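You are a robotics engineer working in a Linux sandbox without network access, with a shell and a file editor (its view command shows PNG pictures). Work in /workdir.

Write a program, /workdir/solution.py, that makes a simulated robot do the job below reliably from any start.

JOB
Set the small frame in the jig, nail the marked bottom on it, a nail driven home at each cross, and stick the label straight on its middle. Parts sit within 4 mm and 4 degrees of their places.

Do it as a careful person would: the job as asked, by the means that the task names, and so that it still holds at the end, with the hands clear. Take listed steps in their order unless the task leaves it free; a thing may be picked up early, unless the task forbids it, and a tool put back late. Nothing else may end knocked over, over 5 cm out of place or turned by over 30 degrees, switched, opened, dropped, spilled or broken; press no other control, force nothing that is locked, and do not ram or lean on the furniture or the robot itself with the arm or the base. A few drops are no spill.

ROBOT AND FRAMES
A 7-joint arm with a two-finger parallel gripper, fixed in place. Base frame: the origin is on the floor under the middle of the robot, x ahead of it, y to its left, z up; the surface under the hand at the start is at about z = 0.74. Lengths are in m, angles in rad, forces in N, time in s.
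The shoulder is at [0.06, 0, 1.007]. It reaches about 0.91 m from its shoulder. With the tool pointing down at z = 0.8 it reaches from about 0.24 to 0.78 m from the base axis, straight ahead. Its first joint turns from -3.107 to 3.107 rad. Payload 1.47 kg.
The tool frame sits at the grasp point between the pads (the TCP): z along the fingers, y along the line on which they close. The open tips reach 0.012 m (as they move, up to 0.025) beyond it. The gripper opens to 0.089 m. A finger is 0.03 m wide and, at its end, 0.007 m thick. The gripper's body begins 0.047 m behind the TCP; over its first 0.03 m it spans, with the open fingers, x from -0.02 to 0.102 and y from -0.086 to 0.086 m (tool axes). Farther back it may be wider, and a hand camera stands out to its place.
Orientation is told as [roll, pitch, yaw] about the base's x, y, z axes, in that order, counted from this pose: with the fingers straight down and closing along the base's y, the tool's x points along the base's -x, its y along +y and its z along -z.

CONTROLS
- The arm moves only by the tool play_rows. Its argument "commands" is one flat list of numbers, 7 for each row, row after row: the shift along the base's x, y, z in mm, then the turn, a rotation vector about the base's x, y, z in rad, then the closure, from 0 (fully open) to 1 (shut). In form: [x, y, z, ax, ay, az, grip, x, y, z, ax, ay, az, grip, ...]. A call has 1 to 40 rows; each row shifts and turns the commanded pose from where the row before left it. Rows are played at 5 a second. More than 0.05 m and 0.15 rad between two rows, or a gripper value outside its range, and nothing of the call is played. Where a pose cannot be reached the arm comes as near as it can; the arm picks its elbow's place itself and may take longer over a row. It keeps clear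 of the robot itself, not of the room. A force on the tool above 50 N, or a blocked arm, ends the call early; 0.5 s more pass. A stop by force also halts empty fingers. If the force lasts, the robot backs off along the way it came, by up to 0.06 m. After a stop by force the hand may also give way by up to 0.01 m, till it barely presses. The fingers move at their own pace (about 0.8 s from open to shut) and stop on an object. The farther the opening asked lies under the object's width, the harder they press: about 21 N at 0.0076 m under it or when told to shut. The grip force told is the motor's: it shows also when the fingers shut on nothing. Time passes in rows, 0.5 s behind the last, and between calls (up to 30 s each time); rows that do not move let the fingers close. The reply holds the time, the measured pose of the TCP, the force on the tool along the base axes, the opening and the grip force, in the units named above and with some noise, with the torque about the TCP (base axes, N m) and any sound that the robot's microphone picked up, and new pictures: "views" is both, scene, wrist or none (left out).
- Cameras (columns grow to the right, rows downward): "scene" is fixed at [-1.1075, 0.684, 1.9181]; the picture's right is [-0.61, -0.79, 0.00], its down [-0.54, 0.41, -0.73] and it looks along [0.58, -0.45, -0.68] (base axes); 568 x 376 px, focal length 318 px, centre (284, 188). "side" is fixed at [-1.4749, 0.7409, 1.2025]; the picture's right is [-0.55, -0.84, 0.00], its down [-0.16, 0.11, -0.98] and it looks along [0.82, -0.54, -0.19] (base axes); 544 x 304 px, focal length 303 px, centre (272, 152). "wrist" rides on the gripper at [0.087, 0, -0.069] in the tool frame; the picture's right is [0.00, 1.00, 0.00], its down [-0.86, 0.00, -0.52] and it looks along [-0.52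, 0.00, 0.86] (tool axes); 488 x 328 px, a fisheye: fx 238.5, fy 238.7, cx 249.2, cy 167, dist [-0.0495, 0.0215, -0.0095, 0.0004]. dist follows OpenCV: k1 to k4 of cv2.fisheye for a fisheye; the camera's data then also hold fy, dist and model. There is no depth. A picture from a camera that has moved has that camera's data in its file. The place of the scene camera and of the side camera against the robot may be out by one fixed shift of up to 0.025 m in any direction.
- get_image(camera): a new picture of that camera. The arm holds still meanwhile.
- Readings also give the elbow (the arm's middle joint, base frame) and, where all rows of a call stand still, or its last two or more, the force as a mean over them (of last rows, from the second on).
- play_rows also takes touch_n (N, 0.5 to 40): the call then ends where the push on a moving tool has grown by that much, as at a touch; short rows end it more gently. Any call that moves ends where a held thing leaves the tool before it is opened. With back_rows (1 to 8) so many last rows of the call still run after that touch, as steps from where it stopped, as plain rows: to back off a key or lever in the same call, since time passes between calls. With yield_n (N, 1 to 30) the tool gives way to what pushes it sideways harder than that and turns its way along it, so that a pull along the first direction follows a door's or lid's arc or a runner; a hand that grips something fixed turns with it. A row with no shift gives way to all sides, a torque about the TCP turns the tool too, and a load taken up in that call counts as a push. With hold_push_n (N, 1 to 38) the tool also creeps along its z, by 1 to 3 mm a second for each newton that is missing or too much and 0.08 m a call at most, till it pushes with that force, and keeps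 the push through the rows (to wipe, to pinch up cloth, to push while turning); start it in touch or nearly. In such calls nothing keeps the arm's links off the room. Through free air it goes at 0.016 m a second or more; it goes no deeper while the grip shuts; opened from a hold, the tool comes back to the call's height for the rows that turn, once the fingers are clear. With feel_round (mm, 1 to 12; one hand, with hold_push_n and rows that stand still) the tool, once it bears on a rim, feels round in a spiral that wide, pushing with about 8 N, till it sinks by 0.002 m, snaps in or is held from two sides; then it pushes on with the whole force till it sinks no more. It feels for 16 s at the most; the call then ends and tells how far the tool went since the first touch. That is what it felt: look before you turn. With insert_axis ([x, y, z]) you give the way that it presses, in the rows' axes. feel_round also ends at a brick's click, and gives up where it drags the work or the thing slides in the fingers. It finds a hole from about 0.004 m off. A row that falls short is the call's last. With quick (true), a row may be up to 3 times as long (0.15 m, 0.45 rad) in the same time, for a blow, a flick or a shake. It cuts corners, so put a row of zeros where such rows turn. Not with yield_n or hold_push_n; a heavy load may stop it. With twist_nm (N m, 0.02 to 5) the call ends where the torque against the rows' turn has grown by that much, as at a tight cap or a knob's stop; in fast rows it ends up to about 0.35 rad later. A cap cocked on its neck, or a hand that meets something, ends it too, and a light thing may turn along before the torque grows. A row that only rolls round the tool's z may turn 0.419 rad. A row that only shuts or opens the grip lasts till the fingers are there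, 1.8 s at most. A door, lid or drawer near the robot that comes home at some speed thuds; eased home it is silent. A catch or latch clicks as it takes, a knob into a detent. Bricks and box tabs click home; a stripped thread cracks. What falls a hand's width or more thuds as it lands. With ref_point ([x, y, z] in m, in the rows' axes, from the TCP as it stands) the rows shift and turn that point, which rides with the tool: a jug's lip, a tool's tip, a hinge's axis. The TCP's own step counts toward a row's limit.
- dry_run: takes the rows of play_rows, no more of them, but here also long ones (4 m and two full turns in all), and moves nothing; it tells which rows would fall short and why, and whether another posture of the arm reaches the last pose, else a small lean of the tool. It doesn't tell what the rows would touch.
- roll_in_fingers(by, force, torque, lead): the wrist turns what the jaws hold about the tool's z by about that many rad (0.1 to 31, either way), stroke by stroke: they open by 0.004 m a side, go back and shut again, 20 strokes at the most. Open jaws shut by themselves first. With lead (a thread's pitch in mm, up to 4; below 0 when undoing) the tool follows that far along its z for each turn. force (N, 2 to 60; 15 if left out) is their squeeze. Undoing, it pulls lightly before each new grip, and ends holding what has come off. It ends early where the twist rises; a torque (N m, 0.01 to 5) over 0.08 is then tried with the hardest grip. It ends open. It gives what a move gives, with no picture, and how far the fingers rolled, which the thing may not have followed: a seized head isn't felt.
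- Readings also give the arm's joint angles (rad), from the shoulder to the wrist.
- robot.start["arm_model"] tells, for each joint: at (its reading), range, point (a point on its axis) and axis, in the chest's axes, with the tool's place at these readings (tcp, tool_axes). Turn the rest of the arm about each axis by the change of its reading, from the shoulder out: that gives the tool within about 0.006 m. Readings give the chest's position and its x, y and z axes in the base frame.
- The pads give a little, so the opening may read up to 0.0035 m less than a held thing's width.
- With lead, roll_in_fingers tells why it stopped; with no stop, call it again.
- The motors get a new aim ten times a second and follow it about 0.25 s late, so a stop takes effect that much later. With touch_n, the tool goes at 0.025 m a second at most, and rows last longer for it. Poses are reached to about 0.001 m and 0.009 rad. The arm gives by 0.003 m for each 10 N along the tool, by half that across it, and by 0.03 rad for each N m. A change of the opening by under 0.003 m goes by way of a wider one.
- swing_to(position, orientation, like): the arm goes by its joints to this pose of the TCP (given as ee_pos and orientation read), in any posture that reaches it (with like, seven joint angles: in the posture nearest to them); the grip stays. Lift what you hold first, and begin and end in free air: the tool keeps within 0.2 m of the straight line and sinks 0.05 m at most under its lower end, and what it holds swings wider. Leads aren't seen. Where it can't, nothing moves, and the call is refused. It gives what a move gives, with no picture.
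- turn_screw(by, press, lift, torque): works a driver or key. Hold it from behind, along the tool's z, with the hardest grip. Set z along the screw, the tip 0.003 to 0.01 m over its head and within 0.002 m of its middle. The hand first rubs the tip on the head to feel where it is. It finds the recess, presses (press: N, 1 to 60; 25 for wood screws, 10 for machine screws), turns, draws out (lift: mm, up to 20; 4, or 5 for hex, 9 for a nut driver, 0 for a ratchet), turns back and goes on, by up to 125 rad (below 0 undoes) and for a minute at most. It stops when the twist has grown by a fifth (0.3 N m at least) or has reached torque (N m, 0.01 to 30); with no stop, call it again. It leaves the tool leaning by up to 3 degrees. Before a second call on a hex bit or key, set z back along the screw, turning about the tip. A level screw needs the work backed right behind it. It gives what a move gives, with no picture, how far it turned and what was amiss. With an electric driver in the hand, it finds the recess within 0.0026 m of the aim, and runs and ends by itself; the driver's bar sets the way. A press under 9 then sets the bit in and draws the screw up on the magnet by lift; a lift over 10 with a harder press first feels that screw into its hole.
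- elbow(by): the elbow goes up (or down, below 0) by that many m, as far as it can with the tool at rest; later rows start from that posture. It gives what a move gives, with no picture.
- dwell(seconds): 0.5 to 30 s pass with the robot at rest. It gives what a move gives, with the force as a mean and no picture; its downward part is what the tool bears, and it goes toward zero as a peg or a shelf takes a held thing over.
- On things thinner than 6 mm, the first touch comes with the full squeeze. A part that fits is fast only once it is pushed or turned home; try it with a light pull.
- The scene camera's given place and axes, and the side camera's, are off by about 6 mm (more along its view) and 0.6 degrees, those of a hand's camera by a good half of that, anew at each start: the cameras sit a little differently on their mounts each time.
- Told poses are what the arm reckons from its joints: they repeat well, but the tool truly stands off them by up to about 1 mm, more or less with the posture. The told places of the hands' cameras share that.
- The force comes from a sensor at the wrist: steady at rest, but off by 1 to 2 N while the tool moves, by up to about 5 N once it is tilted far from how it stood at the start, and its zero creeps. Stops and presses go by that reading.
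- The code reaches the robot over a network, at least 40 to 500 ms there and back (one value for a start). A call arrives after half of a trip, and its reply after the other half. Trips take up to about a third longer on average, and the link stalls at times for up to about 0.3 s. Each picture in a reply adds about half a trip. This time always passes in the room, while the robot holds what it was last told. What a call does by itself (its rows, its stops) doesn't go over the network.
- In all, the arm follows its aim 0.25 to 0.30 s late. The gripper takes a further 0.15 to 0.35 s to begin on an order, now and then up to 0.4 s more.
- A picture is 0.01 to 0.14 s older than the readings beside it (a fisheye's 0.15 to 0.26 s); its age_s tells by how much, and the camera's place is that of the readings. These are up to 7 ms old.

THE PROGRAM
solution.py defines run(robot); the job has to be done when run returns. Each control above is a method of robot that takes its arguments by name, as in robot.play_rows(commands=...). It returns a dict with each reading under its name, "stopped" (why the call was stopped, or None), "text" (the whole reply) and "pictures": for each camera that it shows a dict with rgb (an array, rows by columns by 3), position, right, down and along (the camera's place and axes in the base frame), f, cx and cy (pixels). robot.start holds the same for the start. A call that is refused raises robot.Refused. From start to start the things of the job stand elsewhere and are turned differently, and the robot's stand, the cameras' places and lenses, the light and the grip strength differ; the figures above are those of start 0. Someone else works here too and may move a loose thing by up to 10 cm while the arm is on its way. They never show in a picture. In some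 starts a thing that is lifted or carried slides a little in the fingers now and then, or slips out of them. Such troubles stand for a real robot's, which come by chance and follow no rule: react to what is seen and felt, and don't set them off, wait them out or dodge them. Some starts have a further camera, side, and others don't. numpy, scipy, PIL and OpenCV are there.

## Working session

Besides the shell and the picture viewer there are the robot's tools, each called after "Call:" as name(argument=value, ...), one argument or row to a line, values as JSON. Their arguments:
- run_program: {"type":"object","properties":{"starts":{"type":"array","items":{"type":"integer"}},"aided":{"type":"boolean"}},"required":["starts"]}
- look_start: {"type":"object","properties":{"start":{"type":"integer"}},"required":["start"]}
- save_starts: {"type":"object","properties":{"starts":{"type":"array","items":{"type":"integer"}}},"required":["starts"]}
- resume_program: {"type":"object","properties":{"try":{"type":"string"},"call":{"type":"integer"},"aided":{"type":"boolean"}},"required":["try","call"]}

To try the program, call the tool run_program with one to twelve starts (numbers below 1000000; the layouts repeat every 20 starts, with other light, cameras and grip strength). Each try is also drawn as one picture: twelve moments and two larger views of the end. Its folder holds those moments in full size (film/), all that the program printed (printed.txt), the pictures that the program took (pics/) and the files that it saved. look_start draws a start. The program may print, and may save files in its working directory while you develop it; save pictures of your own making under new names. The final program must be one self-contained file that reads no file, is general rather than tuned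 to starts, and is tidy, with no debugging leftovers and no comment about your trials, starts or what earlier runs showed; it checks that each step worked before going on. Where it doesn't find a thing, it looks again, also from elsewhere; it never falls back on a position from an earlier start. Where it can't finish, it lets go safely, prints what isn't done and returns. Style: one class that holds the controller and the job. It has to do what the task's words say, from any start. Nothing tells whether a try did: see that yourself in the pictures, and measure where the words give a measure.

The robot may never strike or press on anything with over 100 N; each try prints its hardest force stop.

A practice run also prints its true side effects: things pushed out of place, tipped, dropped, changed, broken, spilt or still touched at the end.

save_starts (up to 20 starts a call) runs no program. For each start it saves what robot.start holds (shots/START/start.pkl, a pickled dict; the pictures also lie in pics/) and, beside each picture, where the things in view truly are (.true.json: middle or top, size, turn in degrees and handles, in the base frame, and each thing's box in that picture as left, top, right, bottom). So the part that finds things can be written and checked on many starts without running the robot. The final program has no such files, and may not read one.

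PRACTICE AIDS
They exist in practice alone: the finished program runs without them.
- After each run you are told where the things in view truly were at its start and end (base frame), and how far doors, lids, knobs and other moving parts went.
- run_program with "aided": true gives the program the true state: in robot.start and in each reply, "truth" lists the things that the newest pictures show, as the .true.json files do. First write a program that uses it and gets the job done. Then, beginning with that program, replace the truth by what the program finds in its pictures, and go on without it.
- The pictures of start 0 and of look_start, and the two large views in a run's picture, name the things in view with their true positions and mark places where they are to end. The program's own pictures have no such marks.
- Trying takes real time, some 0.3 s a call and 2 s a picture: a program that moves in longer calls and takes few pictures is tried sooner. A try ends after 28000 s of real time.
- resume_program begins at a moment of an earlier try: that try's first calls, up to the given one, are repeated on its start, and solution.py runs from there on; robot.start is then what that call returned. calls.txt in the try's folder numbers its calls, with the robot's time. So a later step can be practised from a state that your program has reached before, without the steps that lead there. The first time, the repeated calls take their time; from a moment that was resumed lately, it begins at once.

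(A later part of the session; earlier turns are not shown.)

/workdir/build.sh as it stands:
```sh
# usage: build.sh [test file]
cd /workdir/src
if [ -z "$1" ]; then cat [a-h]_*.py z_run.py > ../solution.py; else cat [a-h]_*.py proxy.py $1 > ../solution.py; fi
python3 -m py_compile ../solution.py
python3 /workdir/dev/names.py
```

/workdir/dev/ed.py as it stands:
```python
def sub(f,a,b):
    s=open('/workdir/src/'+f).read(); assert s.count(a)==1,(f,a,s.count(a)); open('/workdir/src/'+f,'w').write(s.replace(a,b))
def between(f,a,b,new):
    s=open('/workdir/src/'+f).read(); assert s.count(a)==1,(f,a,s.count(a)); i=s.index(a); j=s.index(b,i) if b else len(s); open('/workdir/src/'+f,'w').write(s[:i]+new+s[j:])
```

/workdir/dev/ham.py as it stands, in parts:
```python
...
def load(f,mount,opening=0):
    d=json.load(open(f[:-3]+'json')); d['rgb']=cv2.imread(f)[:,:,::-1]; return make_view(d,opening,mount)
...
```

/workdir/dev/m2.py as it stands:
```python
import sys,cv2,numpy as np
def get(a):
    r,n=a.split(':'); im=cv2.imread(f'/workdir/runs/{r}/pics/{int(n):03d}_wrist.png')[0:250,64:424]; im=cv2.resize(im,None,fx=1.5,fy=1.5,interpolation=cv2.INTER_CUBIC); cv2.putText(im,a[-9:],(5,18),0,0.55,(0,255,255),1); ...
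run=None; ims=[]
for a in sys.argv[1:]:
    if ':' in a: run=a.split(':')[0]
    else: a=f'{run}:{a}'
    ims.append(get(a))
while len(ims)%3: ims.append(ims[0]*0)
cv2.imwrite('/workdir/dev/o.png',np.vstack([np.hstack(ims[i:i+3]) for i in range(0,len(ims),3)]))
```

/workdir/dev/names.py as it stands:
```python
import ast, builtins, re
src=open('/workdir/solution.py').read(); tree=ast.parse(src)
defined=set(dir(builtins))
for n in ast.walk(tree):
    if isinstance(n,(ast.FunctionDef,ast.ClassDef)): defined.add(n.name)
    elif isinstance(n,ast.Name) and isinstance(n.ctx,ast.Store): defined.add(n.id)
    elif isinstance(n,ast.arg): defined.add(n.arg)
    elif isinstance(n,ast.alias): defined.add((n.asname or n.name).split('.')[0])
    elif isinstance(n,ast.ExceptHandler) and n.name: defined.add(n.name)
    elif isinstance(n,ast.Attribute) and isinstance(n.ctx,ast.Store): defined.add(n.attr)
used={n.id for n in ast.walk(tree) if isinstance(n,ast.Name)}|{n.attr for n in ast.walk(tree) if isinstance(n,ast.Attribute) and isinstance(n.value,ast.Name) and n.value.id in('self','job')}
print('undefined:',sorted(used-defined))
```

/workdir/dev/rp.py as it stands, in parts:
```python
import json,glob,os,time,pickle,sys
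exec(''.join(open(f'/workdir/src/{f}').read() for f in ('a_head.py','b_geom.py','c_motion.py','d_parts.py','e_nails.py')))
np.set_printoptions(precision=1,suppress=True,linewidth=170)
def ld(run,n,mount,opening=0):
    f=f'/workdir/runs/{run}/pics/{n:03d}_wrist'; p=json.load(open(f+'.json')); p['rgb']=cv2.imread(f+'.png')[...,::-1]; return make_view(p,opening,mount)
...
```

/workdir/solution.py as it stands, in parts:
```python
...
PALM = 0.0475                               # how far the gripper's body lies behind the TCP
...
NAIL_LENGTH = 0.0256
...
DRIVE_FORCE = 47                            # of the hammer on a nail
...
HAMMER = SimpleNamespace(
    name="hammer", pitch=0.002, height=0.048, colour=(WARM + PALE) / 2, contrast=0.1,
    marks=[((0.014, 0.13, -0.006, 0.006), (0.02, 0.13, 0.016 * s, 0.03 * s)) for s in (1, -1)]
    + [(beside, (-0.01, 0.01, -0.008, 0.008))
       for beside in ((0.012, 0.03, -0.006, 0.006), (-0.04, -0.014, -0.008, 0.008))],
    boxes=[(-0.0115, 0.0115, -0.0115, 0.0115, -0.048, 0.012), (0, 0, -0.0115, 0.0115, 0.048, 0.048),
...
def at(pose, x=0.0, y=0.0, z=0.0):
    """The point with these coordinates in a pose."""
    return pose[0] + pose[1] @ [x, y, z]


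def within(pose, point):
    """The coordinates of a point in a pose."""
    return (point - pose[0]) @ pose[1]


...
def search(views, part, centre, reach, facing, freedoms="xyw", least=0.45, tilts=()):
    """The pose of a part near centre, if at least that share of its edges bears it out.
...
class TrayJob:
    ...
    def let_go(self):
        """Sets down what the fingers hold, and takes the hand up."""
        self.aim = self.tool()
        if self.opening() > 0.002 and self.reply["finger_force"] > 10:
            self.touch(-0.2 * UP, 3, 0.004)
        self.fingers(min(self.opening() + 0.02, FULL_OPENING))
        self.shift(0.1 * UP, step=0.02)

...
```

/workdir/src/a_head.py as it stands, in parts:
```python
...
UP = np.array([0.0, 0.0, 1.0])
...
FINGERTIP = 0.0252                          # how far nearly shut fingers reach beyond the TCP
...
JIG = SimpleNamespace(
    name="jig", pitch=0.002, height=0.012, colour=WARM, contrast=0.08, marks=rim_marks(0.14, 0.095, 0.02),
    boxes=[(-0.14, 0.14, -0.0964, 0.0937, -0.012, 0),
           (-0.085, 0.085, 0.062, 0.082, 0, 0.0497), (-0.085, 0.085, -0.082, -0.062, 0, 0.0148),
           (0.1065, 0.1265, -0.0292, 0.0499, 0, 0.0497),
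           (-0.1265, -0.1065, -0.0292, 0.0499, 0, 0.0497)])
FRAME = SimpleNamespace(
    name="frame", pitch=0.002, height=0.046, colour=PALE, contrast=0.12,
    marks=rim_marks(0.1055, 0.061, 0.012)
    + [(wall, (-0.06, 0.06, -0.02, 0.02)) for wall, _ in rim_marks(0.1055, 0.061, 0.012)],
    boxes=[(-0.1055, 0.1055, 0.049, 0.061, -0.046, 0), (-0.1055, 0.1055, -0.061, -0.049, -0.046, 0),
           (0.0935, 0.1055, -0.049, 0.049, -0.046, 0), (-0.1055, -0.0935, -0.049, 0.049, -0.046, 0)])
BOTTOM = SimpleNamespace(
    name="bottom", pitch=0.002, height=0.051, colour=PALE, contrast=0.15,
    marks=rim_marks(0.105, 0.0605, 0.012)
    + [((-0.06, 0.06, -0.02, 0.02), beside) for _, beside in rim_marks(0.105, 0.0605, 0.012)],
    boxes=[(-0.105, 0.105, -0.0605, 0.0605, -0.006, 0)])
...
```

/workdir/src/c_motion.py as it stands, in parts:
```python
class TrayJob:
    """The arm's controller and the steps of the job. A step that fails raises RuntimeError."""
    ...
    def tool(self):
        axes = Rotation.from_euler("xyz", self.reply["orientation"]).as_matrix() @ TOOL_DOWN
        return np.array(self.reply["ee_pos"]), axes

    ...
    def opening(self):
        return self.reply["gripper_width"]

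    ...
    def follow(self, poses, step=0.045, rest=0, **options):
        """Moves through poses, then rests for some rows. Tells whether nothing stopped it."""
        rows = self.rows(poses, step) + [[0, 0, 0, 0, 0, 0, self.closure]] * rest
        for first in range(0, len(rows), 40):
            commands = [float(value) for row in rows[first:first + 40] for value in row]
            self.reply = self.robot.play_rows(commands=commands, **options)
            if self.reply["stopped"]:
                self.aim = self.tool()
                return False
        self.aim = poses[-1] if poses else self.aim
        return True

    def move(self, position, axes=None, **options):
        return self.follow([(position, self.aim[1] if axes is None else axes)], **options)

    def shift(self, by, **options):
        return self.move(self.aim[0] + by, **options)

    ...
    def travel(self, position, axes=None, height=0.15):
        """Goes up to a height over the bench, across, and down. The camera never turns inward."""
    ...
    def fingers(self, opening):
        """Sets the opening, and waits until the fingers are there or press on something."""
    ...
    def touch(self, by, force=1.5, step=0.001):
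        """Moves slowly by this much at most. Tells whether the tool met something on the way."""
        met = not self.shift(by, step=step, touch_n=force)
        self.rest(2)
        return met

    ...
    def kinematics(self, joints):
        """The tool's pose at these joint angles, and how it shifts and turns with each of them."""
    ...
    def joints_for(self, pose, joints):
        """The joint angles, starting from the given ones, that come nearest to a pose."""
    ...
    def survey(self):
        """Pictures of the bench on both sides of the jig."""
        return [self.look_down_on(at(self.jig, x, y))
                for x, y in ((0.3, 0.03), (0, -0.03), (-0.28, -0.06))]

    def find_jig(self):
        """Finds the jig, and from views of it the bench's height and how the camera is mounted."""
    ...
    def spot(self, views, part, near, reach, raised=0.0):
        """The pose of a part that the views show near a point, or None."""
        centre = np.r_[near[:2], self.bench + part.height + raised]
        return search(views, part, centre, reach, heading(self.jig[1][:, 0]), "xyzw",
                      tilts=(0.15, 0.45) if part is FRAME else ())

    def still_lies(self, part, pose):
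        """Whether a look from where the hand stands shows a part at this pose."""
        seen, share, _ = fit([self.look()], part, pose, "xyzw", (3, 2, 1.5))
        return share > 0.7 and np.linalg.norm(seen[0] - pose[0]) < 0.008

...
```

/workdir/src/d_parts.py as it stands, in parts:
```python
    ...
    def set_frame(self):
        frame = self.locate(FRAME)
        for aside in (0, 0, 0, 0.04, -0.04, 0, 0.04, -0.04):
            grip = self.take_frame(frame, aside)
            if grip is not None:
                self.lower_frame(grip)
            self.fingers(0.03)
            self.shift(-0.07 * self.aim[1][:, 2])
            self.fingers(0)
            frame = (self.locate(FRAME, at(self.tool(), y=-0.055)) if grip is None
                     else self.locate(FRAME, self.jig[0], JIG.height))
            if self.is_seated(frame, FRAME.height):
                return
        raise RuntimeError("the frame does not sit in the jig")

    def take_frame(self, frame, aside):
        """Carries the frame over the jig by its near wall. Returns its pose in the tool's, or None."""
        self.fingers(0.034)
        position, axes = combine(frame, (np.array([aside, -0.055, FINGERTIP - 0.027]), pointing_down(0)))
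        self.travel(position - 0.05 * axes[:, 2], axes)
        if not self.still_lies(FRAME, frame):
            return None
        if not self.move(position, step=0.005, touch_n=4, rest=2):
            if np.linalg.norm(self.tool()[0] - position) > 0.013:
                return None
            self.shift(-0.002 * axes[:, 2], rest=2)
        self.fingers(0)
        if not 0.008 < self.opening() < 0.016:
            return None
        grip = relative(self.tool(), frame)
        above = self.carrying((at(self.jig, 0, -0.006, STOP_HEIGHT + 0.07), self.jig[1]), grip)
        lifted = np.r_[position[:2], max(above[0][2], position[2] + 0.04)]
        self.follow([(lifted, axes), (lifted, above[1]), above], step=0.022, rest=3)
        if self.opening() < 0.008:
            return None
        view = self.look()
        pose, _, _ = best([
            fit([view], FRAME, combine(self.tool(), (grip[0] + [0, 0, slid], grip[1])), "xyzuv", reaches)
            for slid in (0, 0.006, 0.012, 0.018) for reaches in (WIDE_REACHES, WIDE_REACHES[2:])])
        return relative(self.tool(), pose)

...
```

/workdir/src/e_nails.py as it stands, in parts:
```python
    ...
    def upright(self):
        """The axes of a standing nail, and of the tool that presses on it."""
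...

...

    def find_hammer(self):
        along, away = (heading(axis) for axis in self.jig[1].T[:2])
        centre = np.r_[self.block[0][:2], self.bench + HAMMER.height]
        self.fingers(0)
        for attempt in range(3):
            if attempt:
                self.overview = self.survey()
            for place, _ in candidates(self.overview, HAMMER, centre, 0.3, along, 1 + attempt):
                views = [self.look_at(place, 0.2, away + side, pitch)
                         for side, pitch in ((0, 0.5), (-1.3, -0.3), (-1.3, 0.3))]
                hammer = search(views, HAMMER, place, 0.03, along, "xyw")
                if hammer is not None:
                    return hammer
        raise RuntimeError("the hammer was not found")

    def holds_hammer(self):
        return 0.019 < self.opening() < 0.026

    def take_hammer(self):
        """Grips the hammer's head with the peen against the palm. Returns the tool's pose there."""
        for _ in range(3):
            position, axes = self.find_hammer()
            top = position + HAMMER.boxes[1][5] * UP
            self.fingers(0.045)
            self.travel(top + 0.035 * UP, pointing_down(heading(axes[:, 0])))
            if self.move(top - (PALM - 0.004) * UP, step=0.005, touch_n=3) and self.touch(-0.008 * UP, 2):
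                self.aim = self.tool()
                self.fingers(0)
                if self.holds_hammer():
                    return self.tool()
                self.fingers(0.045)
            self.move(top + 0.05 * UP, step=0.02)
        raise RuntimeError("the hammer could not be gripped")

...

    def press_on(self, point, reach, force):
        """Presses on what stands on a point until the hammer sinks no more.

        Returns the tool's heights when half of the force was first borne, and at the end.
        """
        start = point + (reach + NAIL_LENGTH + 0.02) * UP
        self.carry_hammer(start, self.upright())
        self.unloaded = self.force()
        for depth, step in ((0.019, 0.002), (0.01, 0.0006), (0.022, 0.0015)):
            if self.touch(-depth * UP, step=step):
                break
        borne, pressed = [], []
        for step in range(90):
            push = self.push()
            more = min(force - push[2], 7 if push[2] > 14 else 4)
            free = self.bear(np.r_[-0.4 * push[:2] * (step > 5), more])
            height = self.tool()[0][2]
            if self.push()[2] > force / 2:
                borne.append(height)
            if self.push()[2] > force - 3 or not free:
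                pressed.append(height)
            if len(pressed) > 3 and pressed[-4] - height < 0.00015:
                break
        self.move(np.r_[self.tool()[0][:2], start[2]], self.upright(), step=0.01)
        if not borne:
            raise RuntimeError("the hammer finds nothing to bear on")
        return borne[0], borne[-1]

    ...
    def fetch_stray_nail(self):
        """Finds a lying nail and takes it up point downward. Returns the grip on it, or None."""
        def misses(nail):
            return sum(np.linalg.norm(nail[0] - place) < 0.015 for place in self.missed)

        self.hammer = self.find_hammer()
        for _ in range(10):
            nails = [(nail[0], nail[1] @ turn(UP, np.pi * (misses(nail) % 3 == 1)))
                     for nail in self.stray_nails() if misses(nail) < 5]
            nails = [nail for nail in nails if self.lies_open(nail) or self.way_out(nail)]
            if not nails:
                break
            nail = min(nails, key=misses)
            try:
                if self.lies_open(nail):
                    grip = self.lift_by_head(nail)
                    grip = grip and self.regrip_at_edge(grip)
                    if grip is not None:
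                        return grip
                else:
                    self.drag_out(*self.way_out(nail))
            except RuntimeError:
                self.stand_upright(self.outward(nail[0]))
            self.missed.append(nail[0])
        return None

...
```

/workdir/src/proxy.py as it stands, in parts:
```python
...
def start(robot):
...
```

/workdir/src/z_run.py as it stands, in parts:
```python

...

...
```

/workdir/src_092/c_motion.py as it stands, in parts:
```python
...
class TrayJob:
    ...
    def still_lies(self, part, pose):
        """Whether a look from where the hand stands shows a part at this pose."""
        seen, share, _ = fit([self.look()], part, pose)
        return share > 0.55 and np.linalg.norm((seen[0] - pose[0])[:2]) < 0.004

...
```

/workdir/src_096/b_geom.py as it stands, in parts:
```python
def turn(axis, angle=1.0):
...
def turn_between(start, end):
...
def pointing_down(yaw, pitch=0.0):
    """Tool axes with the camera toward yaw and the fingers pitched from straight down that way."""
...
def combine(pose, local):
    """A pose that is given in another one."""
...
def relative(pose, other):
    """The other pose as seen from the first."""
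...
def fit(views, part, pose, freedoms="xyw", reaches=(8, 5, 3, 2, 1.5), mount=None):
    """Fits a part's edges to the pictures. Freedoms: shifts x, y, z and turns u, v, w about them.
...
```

View /workdir/runs/103_start3012/film.png

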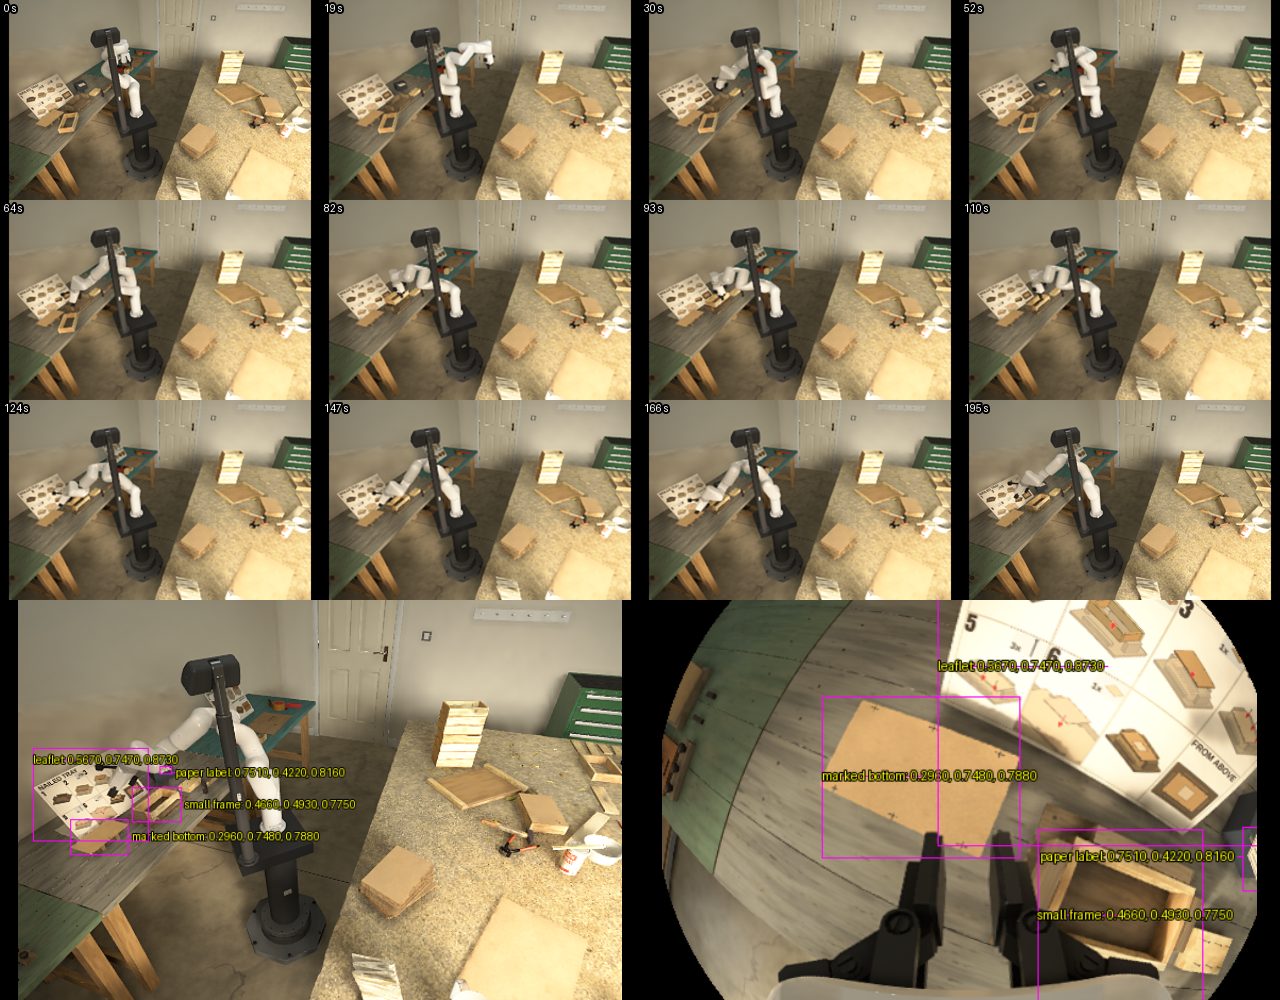

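View /workdir/runs/103_start3017/film.png

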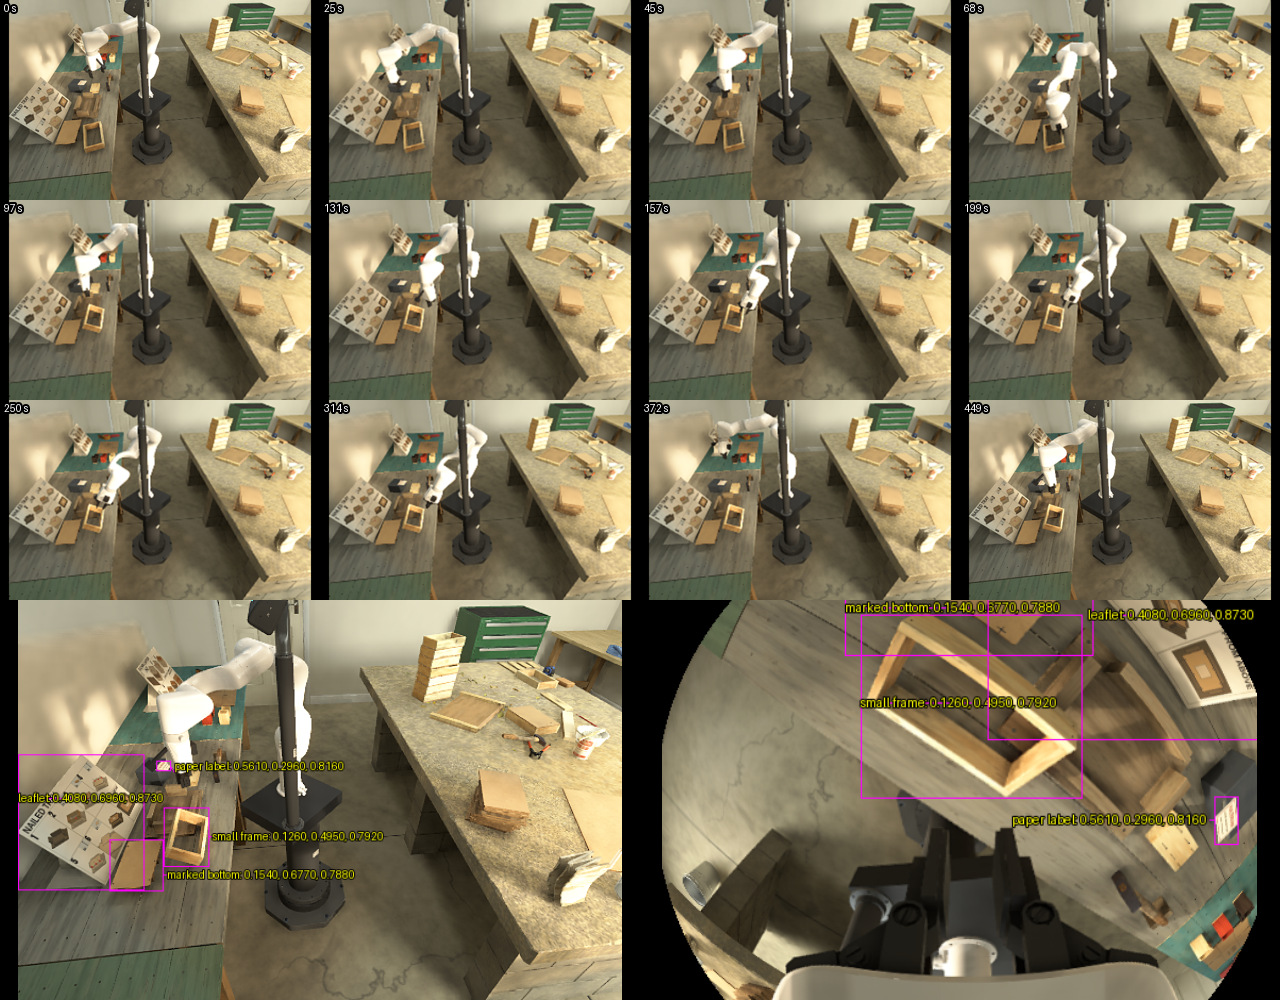

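```bash
cd /workdir; cat > dev/rp5.py <<'EOF'
exec(open('/workdir/dev/rp.py').read().split("if __name__")[0])
def setup3(run,xy,J,op=0):
    job=TrayJob.__new__(TrayJob); job.shoulder=np.array([0.06,0,1.007])
    job.jig,sh,job.mount=fit([ld(run,n,np.zeros(6)) for n in J],JIG,(np.r_[xy,0.752],turn(UP,np.radians(-45))),'xyzw',(10,8,6,4,3,2,1.5),np.zeros(6)); job.bench=job.jig[0][2]-0.012; print(run,sh,job.jig[0]*1e3); return job
def pp(p): return None if p is None else (p[0]*1e3, np.degrees(Rotation.from_matrix(p[1]).as_euler('xyz')))
if __name__=='__main__':
  if sys.argv[1]=='a':
    run='103_start3012'; job=setup3(run,(0.466,0.493),(25,28,30,33,35,38,40,43,45))
    for S,n in (((90,93),101),((108,111),119),((126,128),136)):
        views=[ld(run,k,job.mount) for k in S]
        pose=job.spot(views,BOTTOM,np.array([0.296,0.748,0.79]),0.11); pose,sh,_=fit(views,BOTTOM,pose,'xyzuvw',(3,2,1.5)); print(pp(pose),sh)
        v=ld(run,n,job.mount,0.022)
        for R in ((3,2,1.5),(5,3,2,1.5)):
            seen,sh,_=fit([v],BOTTOM,pose,'xyzw',R); print('   ',pp(seen),sh)
  else:
    run='103_start3017'; job=setup3(run,(0.324,0.422),(10,12,15,18,20,23,26,28,31))
    for S,n in (((57,59),69),((81,83),93),((104,107),112),((157,160),168),((233,235),None)):
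        views=[ld(run,k,job.mount) for k in S]
        pose=job.spot(views,FRAME,np.array([0.15,0.48,0.79]),0.11)
        if pose is None: print(S,None); continue
        pose,sh,_=fit(views,FRAME,pose,'xyzuvw',(3,2,1.5)); print(S,pp(pose),sh,pp(relative(job.jig,pose)))
        if n:
            v=ld(run,n,job.mount,0.034); seen,sh,_=fit([v],FRAME,pose,'xyzw',(3,2,1.5)); print('   ',pp(seen),sh, 'cam',v.pose[0]*1e3)
EOF
(timeout 60 python3 dev/rp5.py a > /tmp/a1 2>&1 &); timeout 60 python3 dev/rp5.py b; cat /tmp/a1; python3 dev/m2.py 103_start3012:101 103_start3017:69 93 112 168 103_start3021:503; sed -n '36,100p' runs/103_start3017/calls.txt | sed 's/play_rows/p/; s/ s / /' | tr '\n' ';'; echo; tail -n 150 runs/103_start3021/calls.txt | sed 's/play_rows/p/; s/ s / /' | tail -n 60 | tr '\n' ';'; grep -n get_image runs/103_start3021/calls.txt | tail -3
```

```text
103_start3017 0.8225138121546961 [323.5 422.1 751.9]
(57, 59) (array([117.1, 485.3, 810.8]), array([ 32. ,  -0. , -43.8])) 0.9254317111459969 (array([-190.6, -101.2,   58.8]), array([32. , -0. ,  1.2]))
    (array([117.8, 485.5, 809.9]), array([ 32. ,  -0. , -43.8])) 0.8633776091081594 cam [102.8 344.9 911.8]
(81, 83) (array([117.4, 485.4, 810.9]), array([ 32.3,  -0.1, -43.8])) 0.9142335766423357 (array([-190.4, -101. ,   58.9]), array([32.3, -0.1,  1.2]))
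    (array([117.7, 485.5, 809.7]), array([ 32.3,  -0.1, -43.8])) 0.9227871939736346 cam [102.5 345.2 917.2]
(104, 107) (array([117.4, 485.6, 810.9]), array([ 32.2,  -0.1, -43.8])) 0.9244444444444444 (array([-190.6, -100.9,   59. ]), array([32.2, -0.1,  1.3]))
    (array([117.6, 485.3, 810.2]), array([ 32.2,  -0.1, -43.8])) 0.8468992248062015 cam [132.4 318.7 908.5]
(157, 160) (array([117.5, 485.2, 811.1]), array([ 32.1,   0. , -43.8])) 0.912816691505216 (array([-190.2, -101.1,   59.2]), array([32.1,  0. ,  1.2]))
    (array([118. , 485.3, 809.9]), array([ 32.1,   0. , -43.7])) 0.8903591682419659 cam [104.9 345.7 908.9]
(233, 235) (array([117.5, 485.4, 810.9]), array([ 32.2,   0. , -43.8])) 0.9128816083395384 (array([-190.4, -100.9,   59. ]), array([32.2,  0. ,  1.2]))
103_start3012 0.8092403628117913 [464.9 493.6 751.7]
(array([295.9, 748.4, 790. ]), array([  0.1,  -0.3, -45.1])) 0.8978102189781022
    (array([297.4, 749.8, 789. ]), array([  0.1,  -0.3, -45.5])) 0.680952380952381
    (array([297.4, 749.8, 789. ]), array([  0.1,  -0.3, -45.5])) 0.6857142857142857
(array([295.4, 748.5, 790.1]), array([  0.1,  -0.4, -45.1])) 0.8829981718464351
    (array([296.8, 749.5, 789.4]), array([  0.1,  -0.4, -45.6])) 0.6886792452830188
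    (array([296.8, 749.5, 789.4]), array([  0.1,  -0.4, -45.6])) 0.6839622641509434
(array([295.5, 748.4, 790.1]), array([  0. ,  -0.3, -45.1])) 0.9049360146252285
    (array([296.8, 749.3, 789.6]), array([  0.1,  -0.3, -45.5])) 0.6952380952380952
    (array([296.8, 749.3, 789.6]), array([  0.1,  -0.3, -45.5])) 0.6904761904761905
36 74.3 p;37 76.0 p;38 77.3 p;39 78.5 p;40 80.2 p;41 81.5 p;42 86.5 p;43 86.9 get_image;44 89.3 p;45 89.6 get_image;46 97.4 p;47 98.6 p;48 103.2 p;49 104.5 p;50 108.5 swing_to;51 113.8 p;52 114.1 get_image;53 115.6 p;54 117.3 p;55 118.5 p;56 120.3 p;57 121.5 p;58 122.8 p;59 124.3 p;60 125.7 p;61 131.2 p;62 131.5 get_image;63 134.0 p;64 134.4 get_image;65 139.7 p;66 141.0 p;67 146.4 p;68 147.8 p;69 151.8 swing_to;70 157.4 p;71 157.7 get_image;72 159.3 p;73 161.0 p;74 162.2 p;75 163.9 p;76 165.2 p;77 166.5 p;78 168.1 p;79 169.4 p;80 174.9 p;81 175.2 get_image;82 177.6 p;83 178.0 get_image;84 182.3 p;85 183.5 p;86 188.6 p;87 189.0 get_image;88 191.5 p;89 193.2 p;90 194.5 p;91 196.1 p;92 197.4 p;93 198.7 p;94 200.3 p;95 201.6 p;96 207.1 p;97 207.4 get_image;98 209.8 p;99 210.1 get_image;100 216.9 p;
700 1040.2 p;701 1042.3 p;702 1045.0 p;703 1046.1 p;704 1049.3 p;705 1050.3 p;706 1051.7 p;707 1053.0 p;708 1054.3 p;709 1055.6 p;710 1056.9 p;711 1058.2 p;712 1059.5 p;713 1060.8 p;714 1062.1 p;715 1063.4 p;716 1064.7 p;717 1066.0 p;718 1067.3 p;719 1068.6 p;720 1069.9 p;721 1071.2 p;722 1072.5 p;723 1074.0 p;724 1075.2 p;725 1076.5 p;726 1077.8 p;727 1079.2 p;728 1080.5 p;729 1081.8 p;730 1083.1 p;731 1084.4 p;732 1085.7 p;733 1087.0 p;734 1088.3 p;735 1089.6 p;736 1090.9 p;737 1092.2 p;738 1093.5 p;739 1095.8 p;740 1097.9 p;741 1100.6 p;742 1101.7 p;743 1105.8 p;744 1106.9 p;745 1110.2 p;746 1111.3 p;747 1112.6 p;748 1113.9 p;749 1115.2 p;750 1116.6 p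;751 1117.9 p;752 1119.2 p;753 1120.5 p;754 1121.8 p;755 1123.9 p;756 1126.7 p;757 1128.2 p;758 1129.3 p;759 1131.0 p;450:450 679.0 s get_image
452:452 682.9 s get_image
454:454 685.6 s get_image
```

View /workdir/dev/o.png

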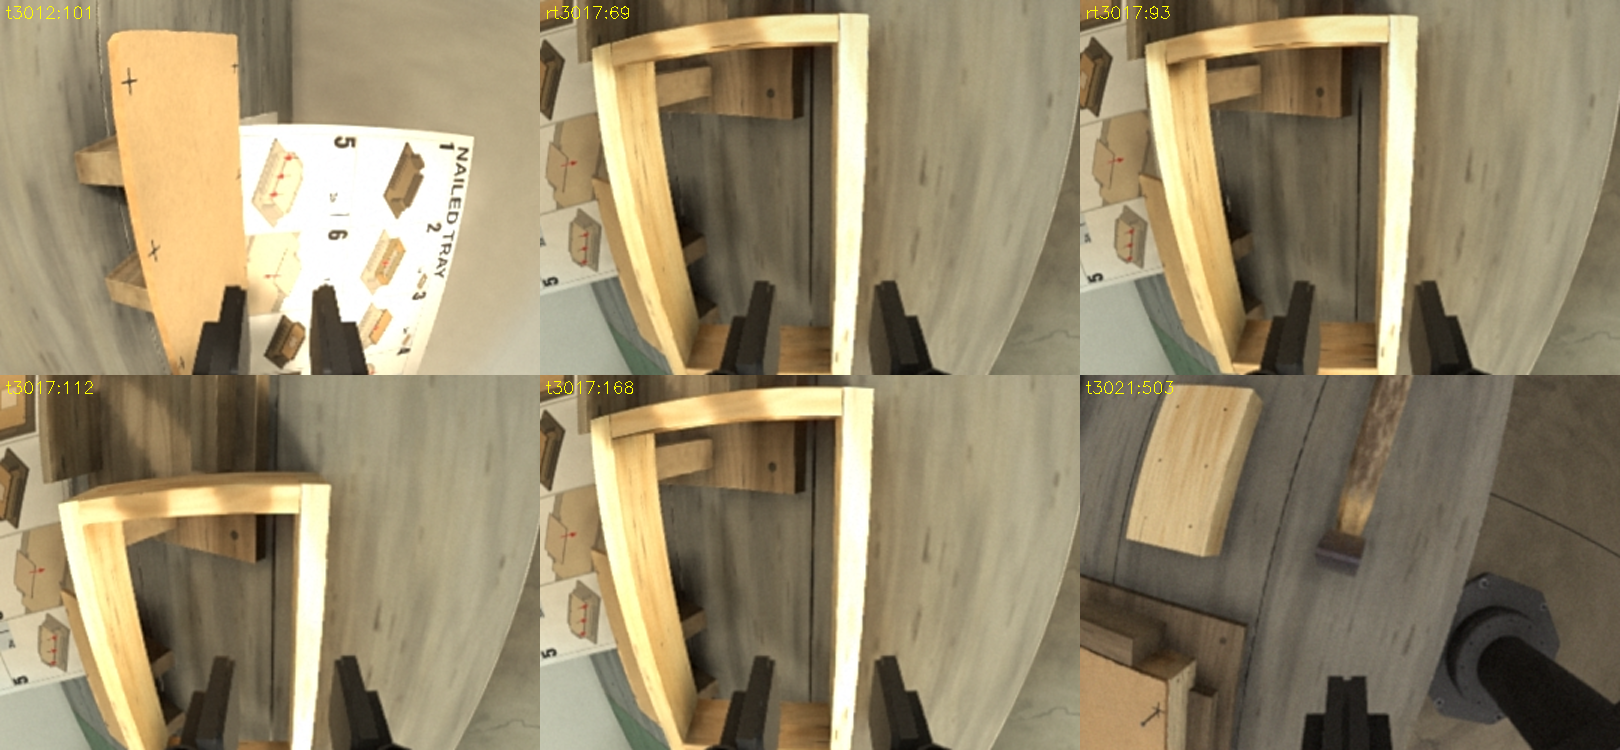

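View /workdir/runs/103_start3021/film.png

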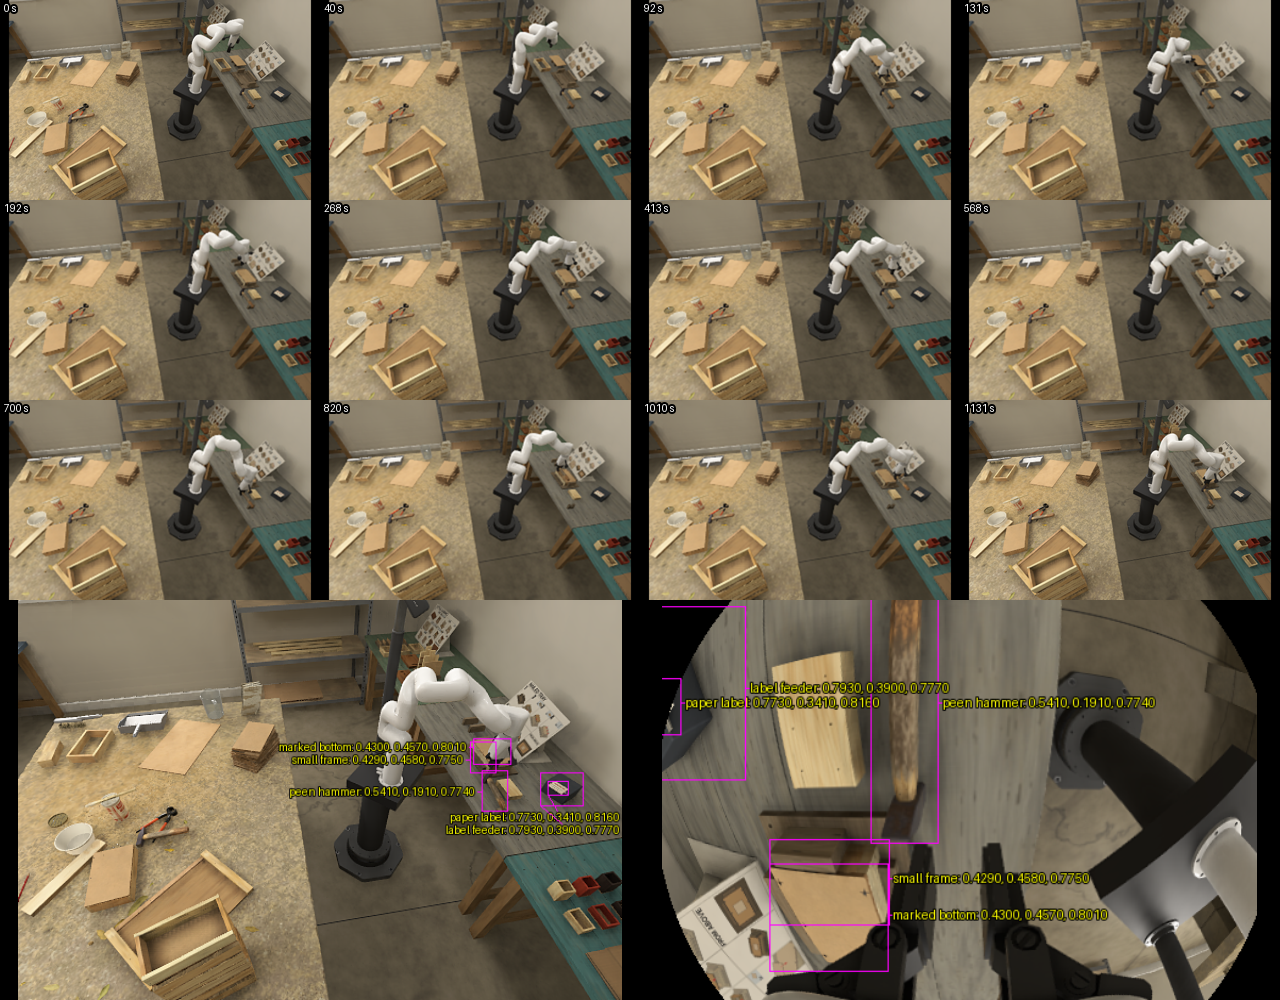

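```bash
cd /workdir; ls runs/103_start3021/film | tail -6; cat > /tmp/t.py <<'EOF'
exec(open('/workdir/dev/rp5.py').read().split("if __name__=='__main__':\n  if")[0])
job=TrayJob.__new__(TrayJob); s=pickle.load(open('/workdir/shots/17/start.pkl','rb')); job.model={k:np.array(v) for k,v in s['arm_model'].items()}; job.chest=np.array(s['chest position'])
frame=(np.array([.1171,.4853,.8108]),Rotation.from_euler('xyz',[32,0,-43.8],degrees=True).as_matrix())
for cam in (0,np.pi):
    pose=combine(frame,(np.array([0,-0.055,FINGERTIP-0.027]),pointing_down(cam))); yaw=1.5
    q=job.joints_for((np.array([0.09,0.45,1.04]),pointing_down(yaw)),np.array([yaw,0,0,1.9,0,1.2,0])); p0=job.kinematics(q)[0]
    for f in np.linspace(0.1,1,10): q=job.joints_for((p0[0]+f*(pose[0]-p0[0]),turn(turn_between(p0[1],pose[1]),f)@p0[1]),q)
    print(cam,np.round(q,2).tolist(),np.linalg.norm(job.kinematics(q)[0][0]-pose[0]))
EOF
python3 /tmp/t.py; python3 - <<'EOF'
import glob,cv2,numpy as np
fs=sorted(glob.glob('/workdir/runs/103_start3021/film/*.png')); print(fs[-4:])
ims=[cv2.imread(f) for f in fs[-2:]]; print([i.shape for i in ims])
im=cv2.imread('/workdir/runs/103_start3021/film.png'); a=cv2.resize(im[600:1000,740:1060],None,fx=2,fy=2,interpolation=cv2.INTER_CUBIC)
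s=[i for f,i in zip(fs[-2:],ims) if i.shape[1]!=488][-1]; h,w=s.shape[:2]; b=cv2.resize(s[int(h*.25):int(h*.62),int(w*.68):int(w*.92)],(780,800),interpolation=cv2.INTER_CUBIC)
cv2.imwrite('/workdir/dev/o.png',np.hstack([a,b]))
EOF
grep -n "get_image" runs/103_start3016/calls.txt | awk '{print $2}' | tail -n 50 | tr '\n' ' '
```

```text
06_413s.png
07_568s.png
08_700s.png
09_820s.png
10_1010s.png
11_1131s.png
0 [1.67, 0.22, -0.12, 2.46, -1.45, 0.35, 3.05] 0.0003581938399757132
3.141592653589793 [1.55, 0.22, 0.0, 2.46, -1.47, 0.37, 0.56] 6.636187501040571e-05
['/workdir/runs/103_start3021/film/08_700s.png', '/workdir/runs/103_start3021/film/09_820s.png', '/workdir/runs/103_start3021/film/10_1010s.png', '/workdir/runs/103_start3021/film/11_1131s.png']
[(400, 640, 3), (400, 640, 3)]
609.8 641.6 644.2 646.9 684.6 687.1 689.8 782.4 786.5 789.4 795.6 798.1 800.9 812.8 826.0 830.1 833.0 839.1 841.6 844.4 881.4 883.9 886.6 898.6 979.4 1060.7 1064.8 1067.7 1073.9 1076.5 1079.3 1094.2 1098.3 1101.2 1461.1 1465.2 1468.1 1474.2 1476.7 1479.5 1621.1 1625.2 1628.0 1767.7 1770.2 1779.3 1781.8 1788.9 1937.4 1939.7 
```

View /workdir/dev/o.png

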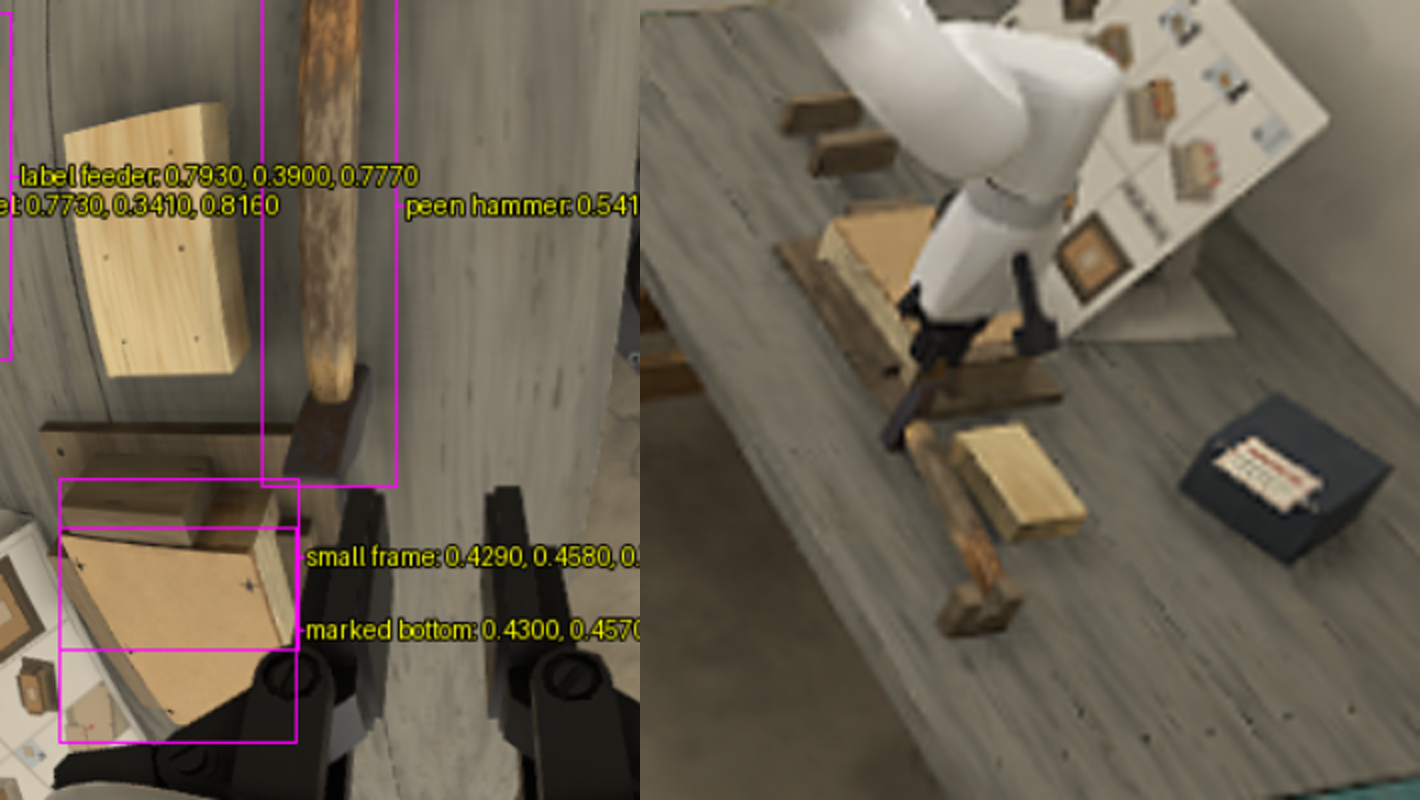

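```bash
cd /workdir; cat > /tmp/e3.py <<'EOF'
exec(open('/workdir/dev/ed.py').read())
sub('c_motion.py','return share > 0.7 and','return share > 0.55 and')
between('d_parts.py','        for aside in (0, 0, 0, 0.04','            if grip is not None:','''        for aside, yaw in product((0, 0, 0.04, -0.04), (0, np.pi)):
            grip = self.take_frame(frame, aside, yaw)
''')
sub('d_parts.py','at(self.tool(), y=-0.055)) if','at(self.tool(), y=-0.055 * np.cos(yaw))) if')
sub('d_parts.py','def take_frame(self, frame, aside):','def take_frame(self, frame, aside, yaw):')
sub('d_parts.py','''        position, axes = combine(frame, (np.array([aside, -0.055, FINGERTIP - 0.027]), pointing_down(0)))
''','''        position, axes = combine(frame, (np.array([aside, -0.055, FINGERTIP - 0.027]), pointing_down(yaw)))
''')
sub('e_nails.py','''                hammer = search(views, HAMMER, place, 0.03, along, "xyw")
''','''                hammer = search(views, HAMMER, place, 0.03, along, "xyw")
                if fallen:
                    hammer = search(views, HAMMER, place, 0.03, along, "xyw", 0.3, (0.14,)) or hammer
''')
sub('e_nails.py','def find_hammer(self):','def find_hammer(self, fallen=False):')
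sub('e_nails.py','''            if attempt:
                self.overview = self.survey()
            for place''','''            if attempt or fallen:
                self.overview = self.survey()
            for place''')
between('e_nails.py','    def take_hammer(','    def press_on(','''    def take_hammer(self, fallen=False):
        """Lifts the hammer by its head, with the peen against the palm. Returns where the tool took it."""
        for _ in range(3):
            hammer = self.find_hammer(fallen)
            top, up = at(hammer, z=HAMMER.boxes[1][5]), hammer[1][:, 2]
            self.fingers(0.045)
            self.travel(top + 0.035 * up, hammer[1] @ pointing_down(0))
            if self.move(top - (PALM - 0.004) * up, step=0.005, touch_n=3) and self.touch(-0.008 * up, 2):
                self.aim = self.tool()
                self.fingers(0)
                if self.holds_hammer():
                    stand = self.tool()
                    self.shift(0.03 * UP, step=0.01)
                    return stand
                self.fingers(0.045)
            self.move(top + 0.05 * up, step=0.02)
        raise RuntimeError("the hammer could not be gripped")

    def carry_hammer(self, position, axes):
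        """Carries the hammer to a pose of the tool, and takes it up again if it slips out."""
        for _ in range(3):
            self.travel(position, axes, height=self.bottom[0][2] + NAIL_LENGTH + 0.075 - self.bench)
            if self.holds_hammer():
                return
            self.fingers(0.045)
            self.shift(0.08 * UP, step=0.02)
            self.take_hammer(fallen=True)
        raise RuntimeError("the hammer keeps slipping from the fingers")

    def put_hammer_back(self, stand):
        """Sets the hammer on its stand. If that fails, it is noted and the job goes on."""
        try:
            self.carry_hammer(stand[0] + 0.035 * UP, stand[1])
            self.touch(-0.04 * UP, 3, 0.002)
            self.fingers(0.045)
            self.shift(0.09 * UP, step=0.02)
        except RuntimeError:
            self.let_go()
            print("Not done: put the hammer back.")

    def drive_nails(self):
        """Presses all standing nails home with the hammer's face, and puts the hammer back."""
        stand = self.take_hammer()
        reach = stand[0][2] - self.bench
        try:
            pressed = {cross: self.press_on(at(self.bottom, *cross), reach, DRIVE_FORCE)
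                       for cross, state in self.nails.items() if state == "standing"}
            _, wood = self.press_on(self.bottom[0], reach, 20)
        finally:
            self.put_hammer_back(stand)
        for cross, (first, last) in pressed.items():
            if first - wood < 0.004:
                del self.nails[cross]
            elif last - wood < 0.0015:
                self.nails[cross] = "home"

''')
EOF
python3 /tmp/e3.py; cat src/t_mix.py | head -12
cat > src/t_fix.py <<'EOF'

def run(robot):
    job = TrayJob(robot)
    job.find_jig()
    if robot.start["time_s"] < 500:
        job.set_frame(); print("frame seated"); return
    job.bottom = (at(job.jig, 0, 0, 0.052), job.jig[1]); job.block = (at(job.jig, 0.2453, -0.025, 0.018), job.jig[1])
    stand = (at(job.jig, 0.209, -0.1495, 0.084 - PALM), job.upright())
    fh = job.find_hammer
    def spy(fallen=False):
        h = fh(fallen); print("hammer", np.round(within(job.jig, h[0]) * 1e3), np.round(Rotation.from_matrix(job.jig[1].T @ h[1]).as_euler("xyz", degrees=True)), job.reply["time_s"]); return h
    job.find_hammer = spy
    print(job.take_hammer(True)[0], job.opening())
    job.put_hammer_back(stand)
EOF
cd src; cat [a-h]_*.py t_fix.py > ../solution.py; cd ..; python3 -m py_compile solution.py; python3 dev/names.py
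```

```text
def run(robot):
    job, px = start(robot); capped(job, px, 570); spy_more(job, px); spy_label(job, px)
    spy_nails(job, px, ('lift_by_head', 'regrip_at_edge', 'start_nail'))
    d0 = job.drag_out
    def drag(s, d, g):
        d0(s, d, g); log('RES drag 0 0 0 0', f"{px.rel(s)[0]}d{np.degrees(d - heading(job.jig[1][:, 0])):.0f}by{np.round(g @ job.jig[1] * 1e3)[:2].astype(int)}".replace(' ', ','))
    job.drag_out = drag
    rng = np.random.default_rng(int(abs(robot.start['ee_pos'][1]) * 1e6))
    try:
        job.find_jig(); job.set_frame(); job.lay_bottom(); keep(job); log('RES parts', px.n, job.reply['time_s'])
        if heading(job.jig[1][:, 0]) < -1.2:
            job.stick_label(); log('RES LABEL OK'); return
undefined: ['let_go']
```

Call:
resume_program(
  try="103_start3017",
  call=45,
)

```text
start 3017: the program ran to its end; ended at 259 s after 79 calls; force stops 0; side effects: none; picture: runs/104_start3017/film.png
truly, at the start (base frame, m): small frame middle [0.011, 0.59, 0.763], turned 148.0 degrees; marked bottom middle [0.154, 0.677, 0.788], turned -45.0 degrees; paper label middle [0.561, 0.296, 0.816], turned -59.0 degrees; peen hammer middle [0.436, 0.099, 0.788], turned -45.0 degrees
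truly, at the end (base frame, m): small frame middle [0.324, 0.423, 0.775], turned 135.0 degrees; marked bottom middle [0.154, 0.677, 0.788], turned -45.0 degrees; paper label middle [0.561, 0.296, 0.816], turned -59.0 degrees; peen hammer middle [0.436, 0.099, 0.788], turned -45.0 degrees; label feeder middle [0.607, 0.323, 0.777], turned -59.0 degrees; leaflet middle [0.408, 0.696, 0.873], turned -48.0 degrees
frame seated
```

```bash
cd /workdir; bash build.sh; awk 'length>110' solution.py | wc -l; tail -n 4 solution.py
```

```text
undefined: []
0


def run(robot):
    TrayJob(robot).run()
```

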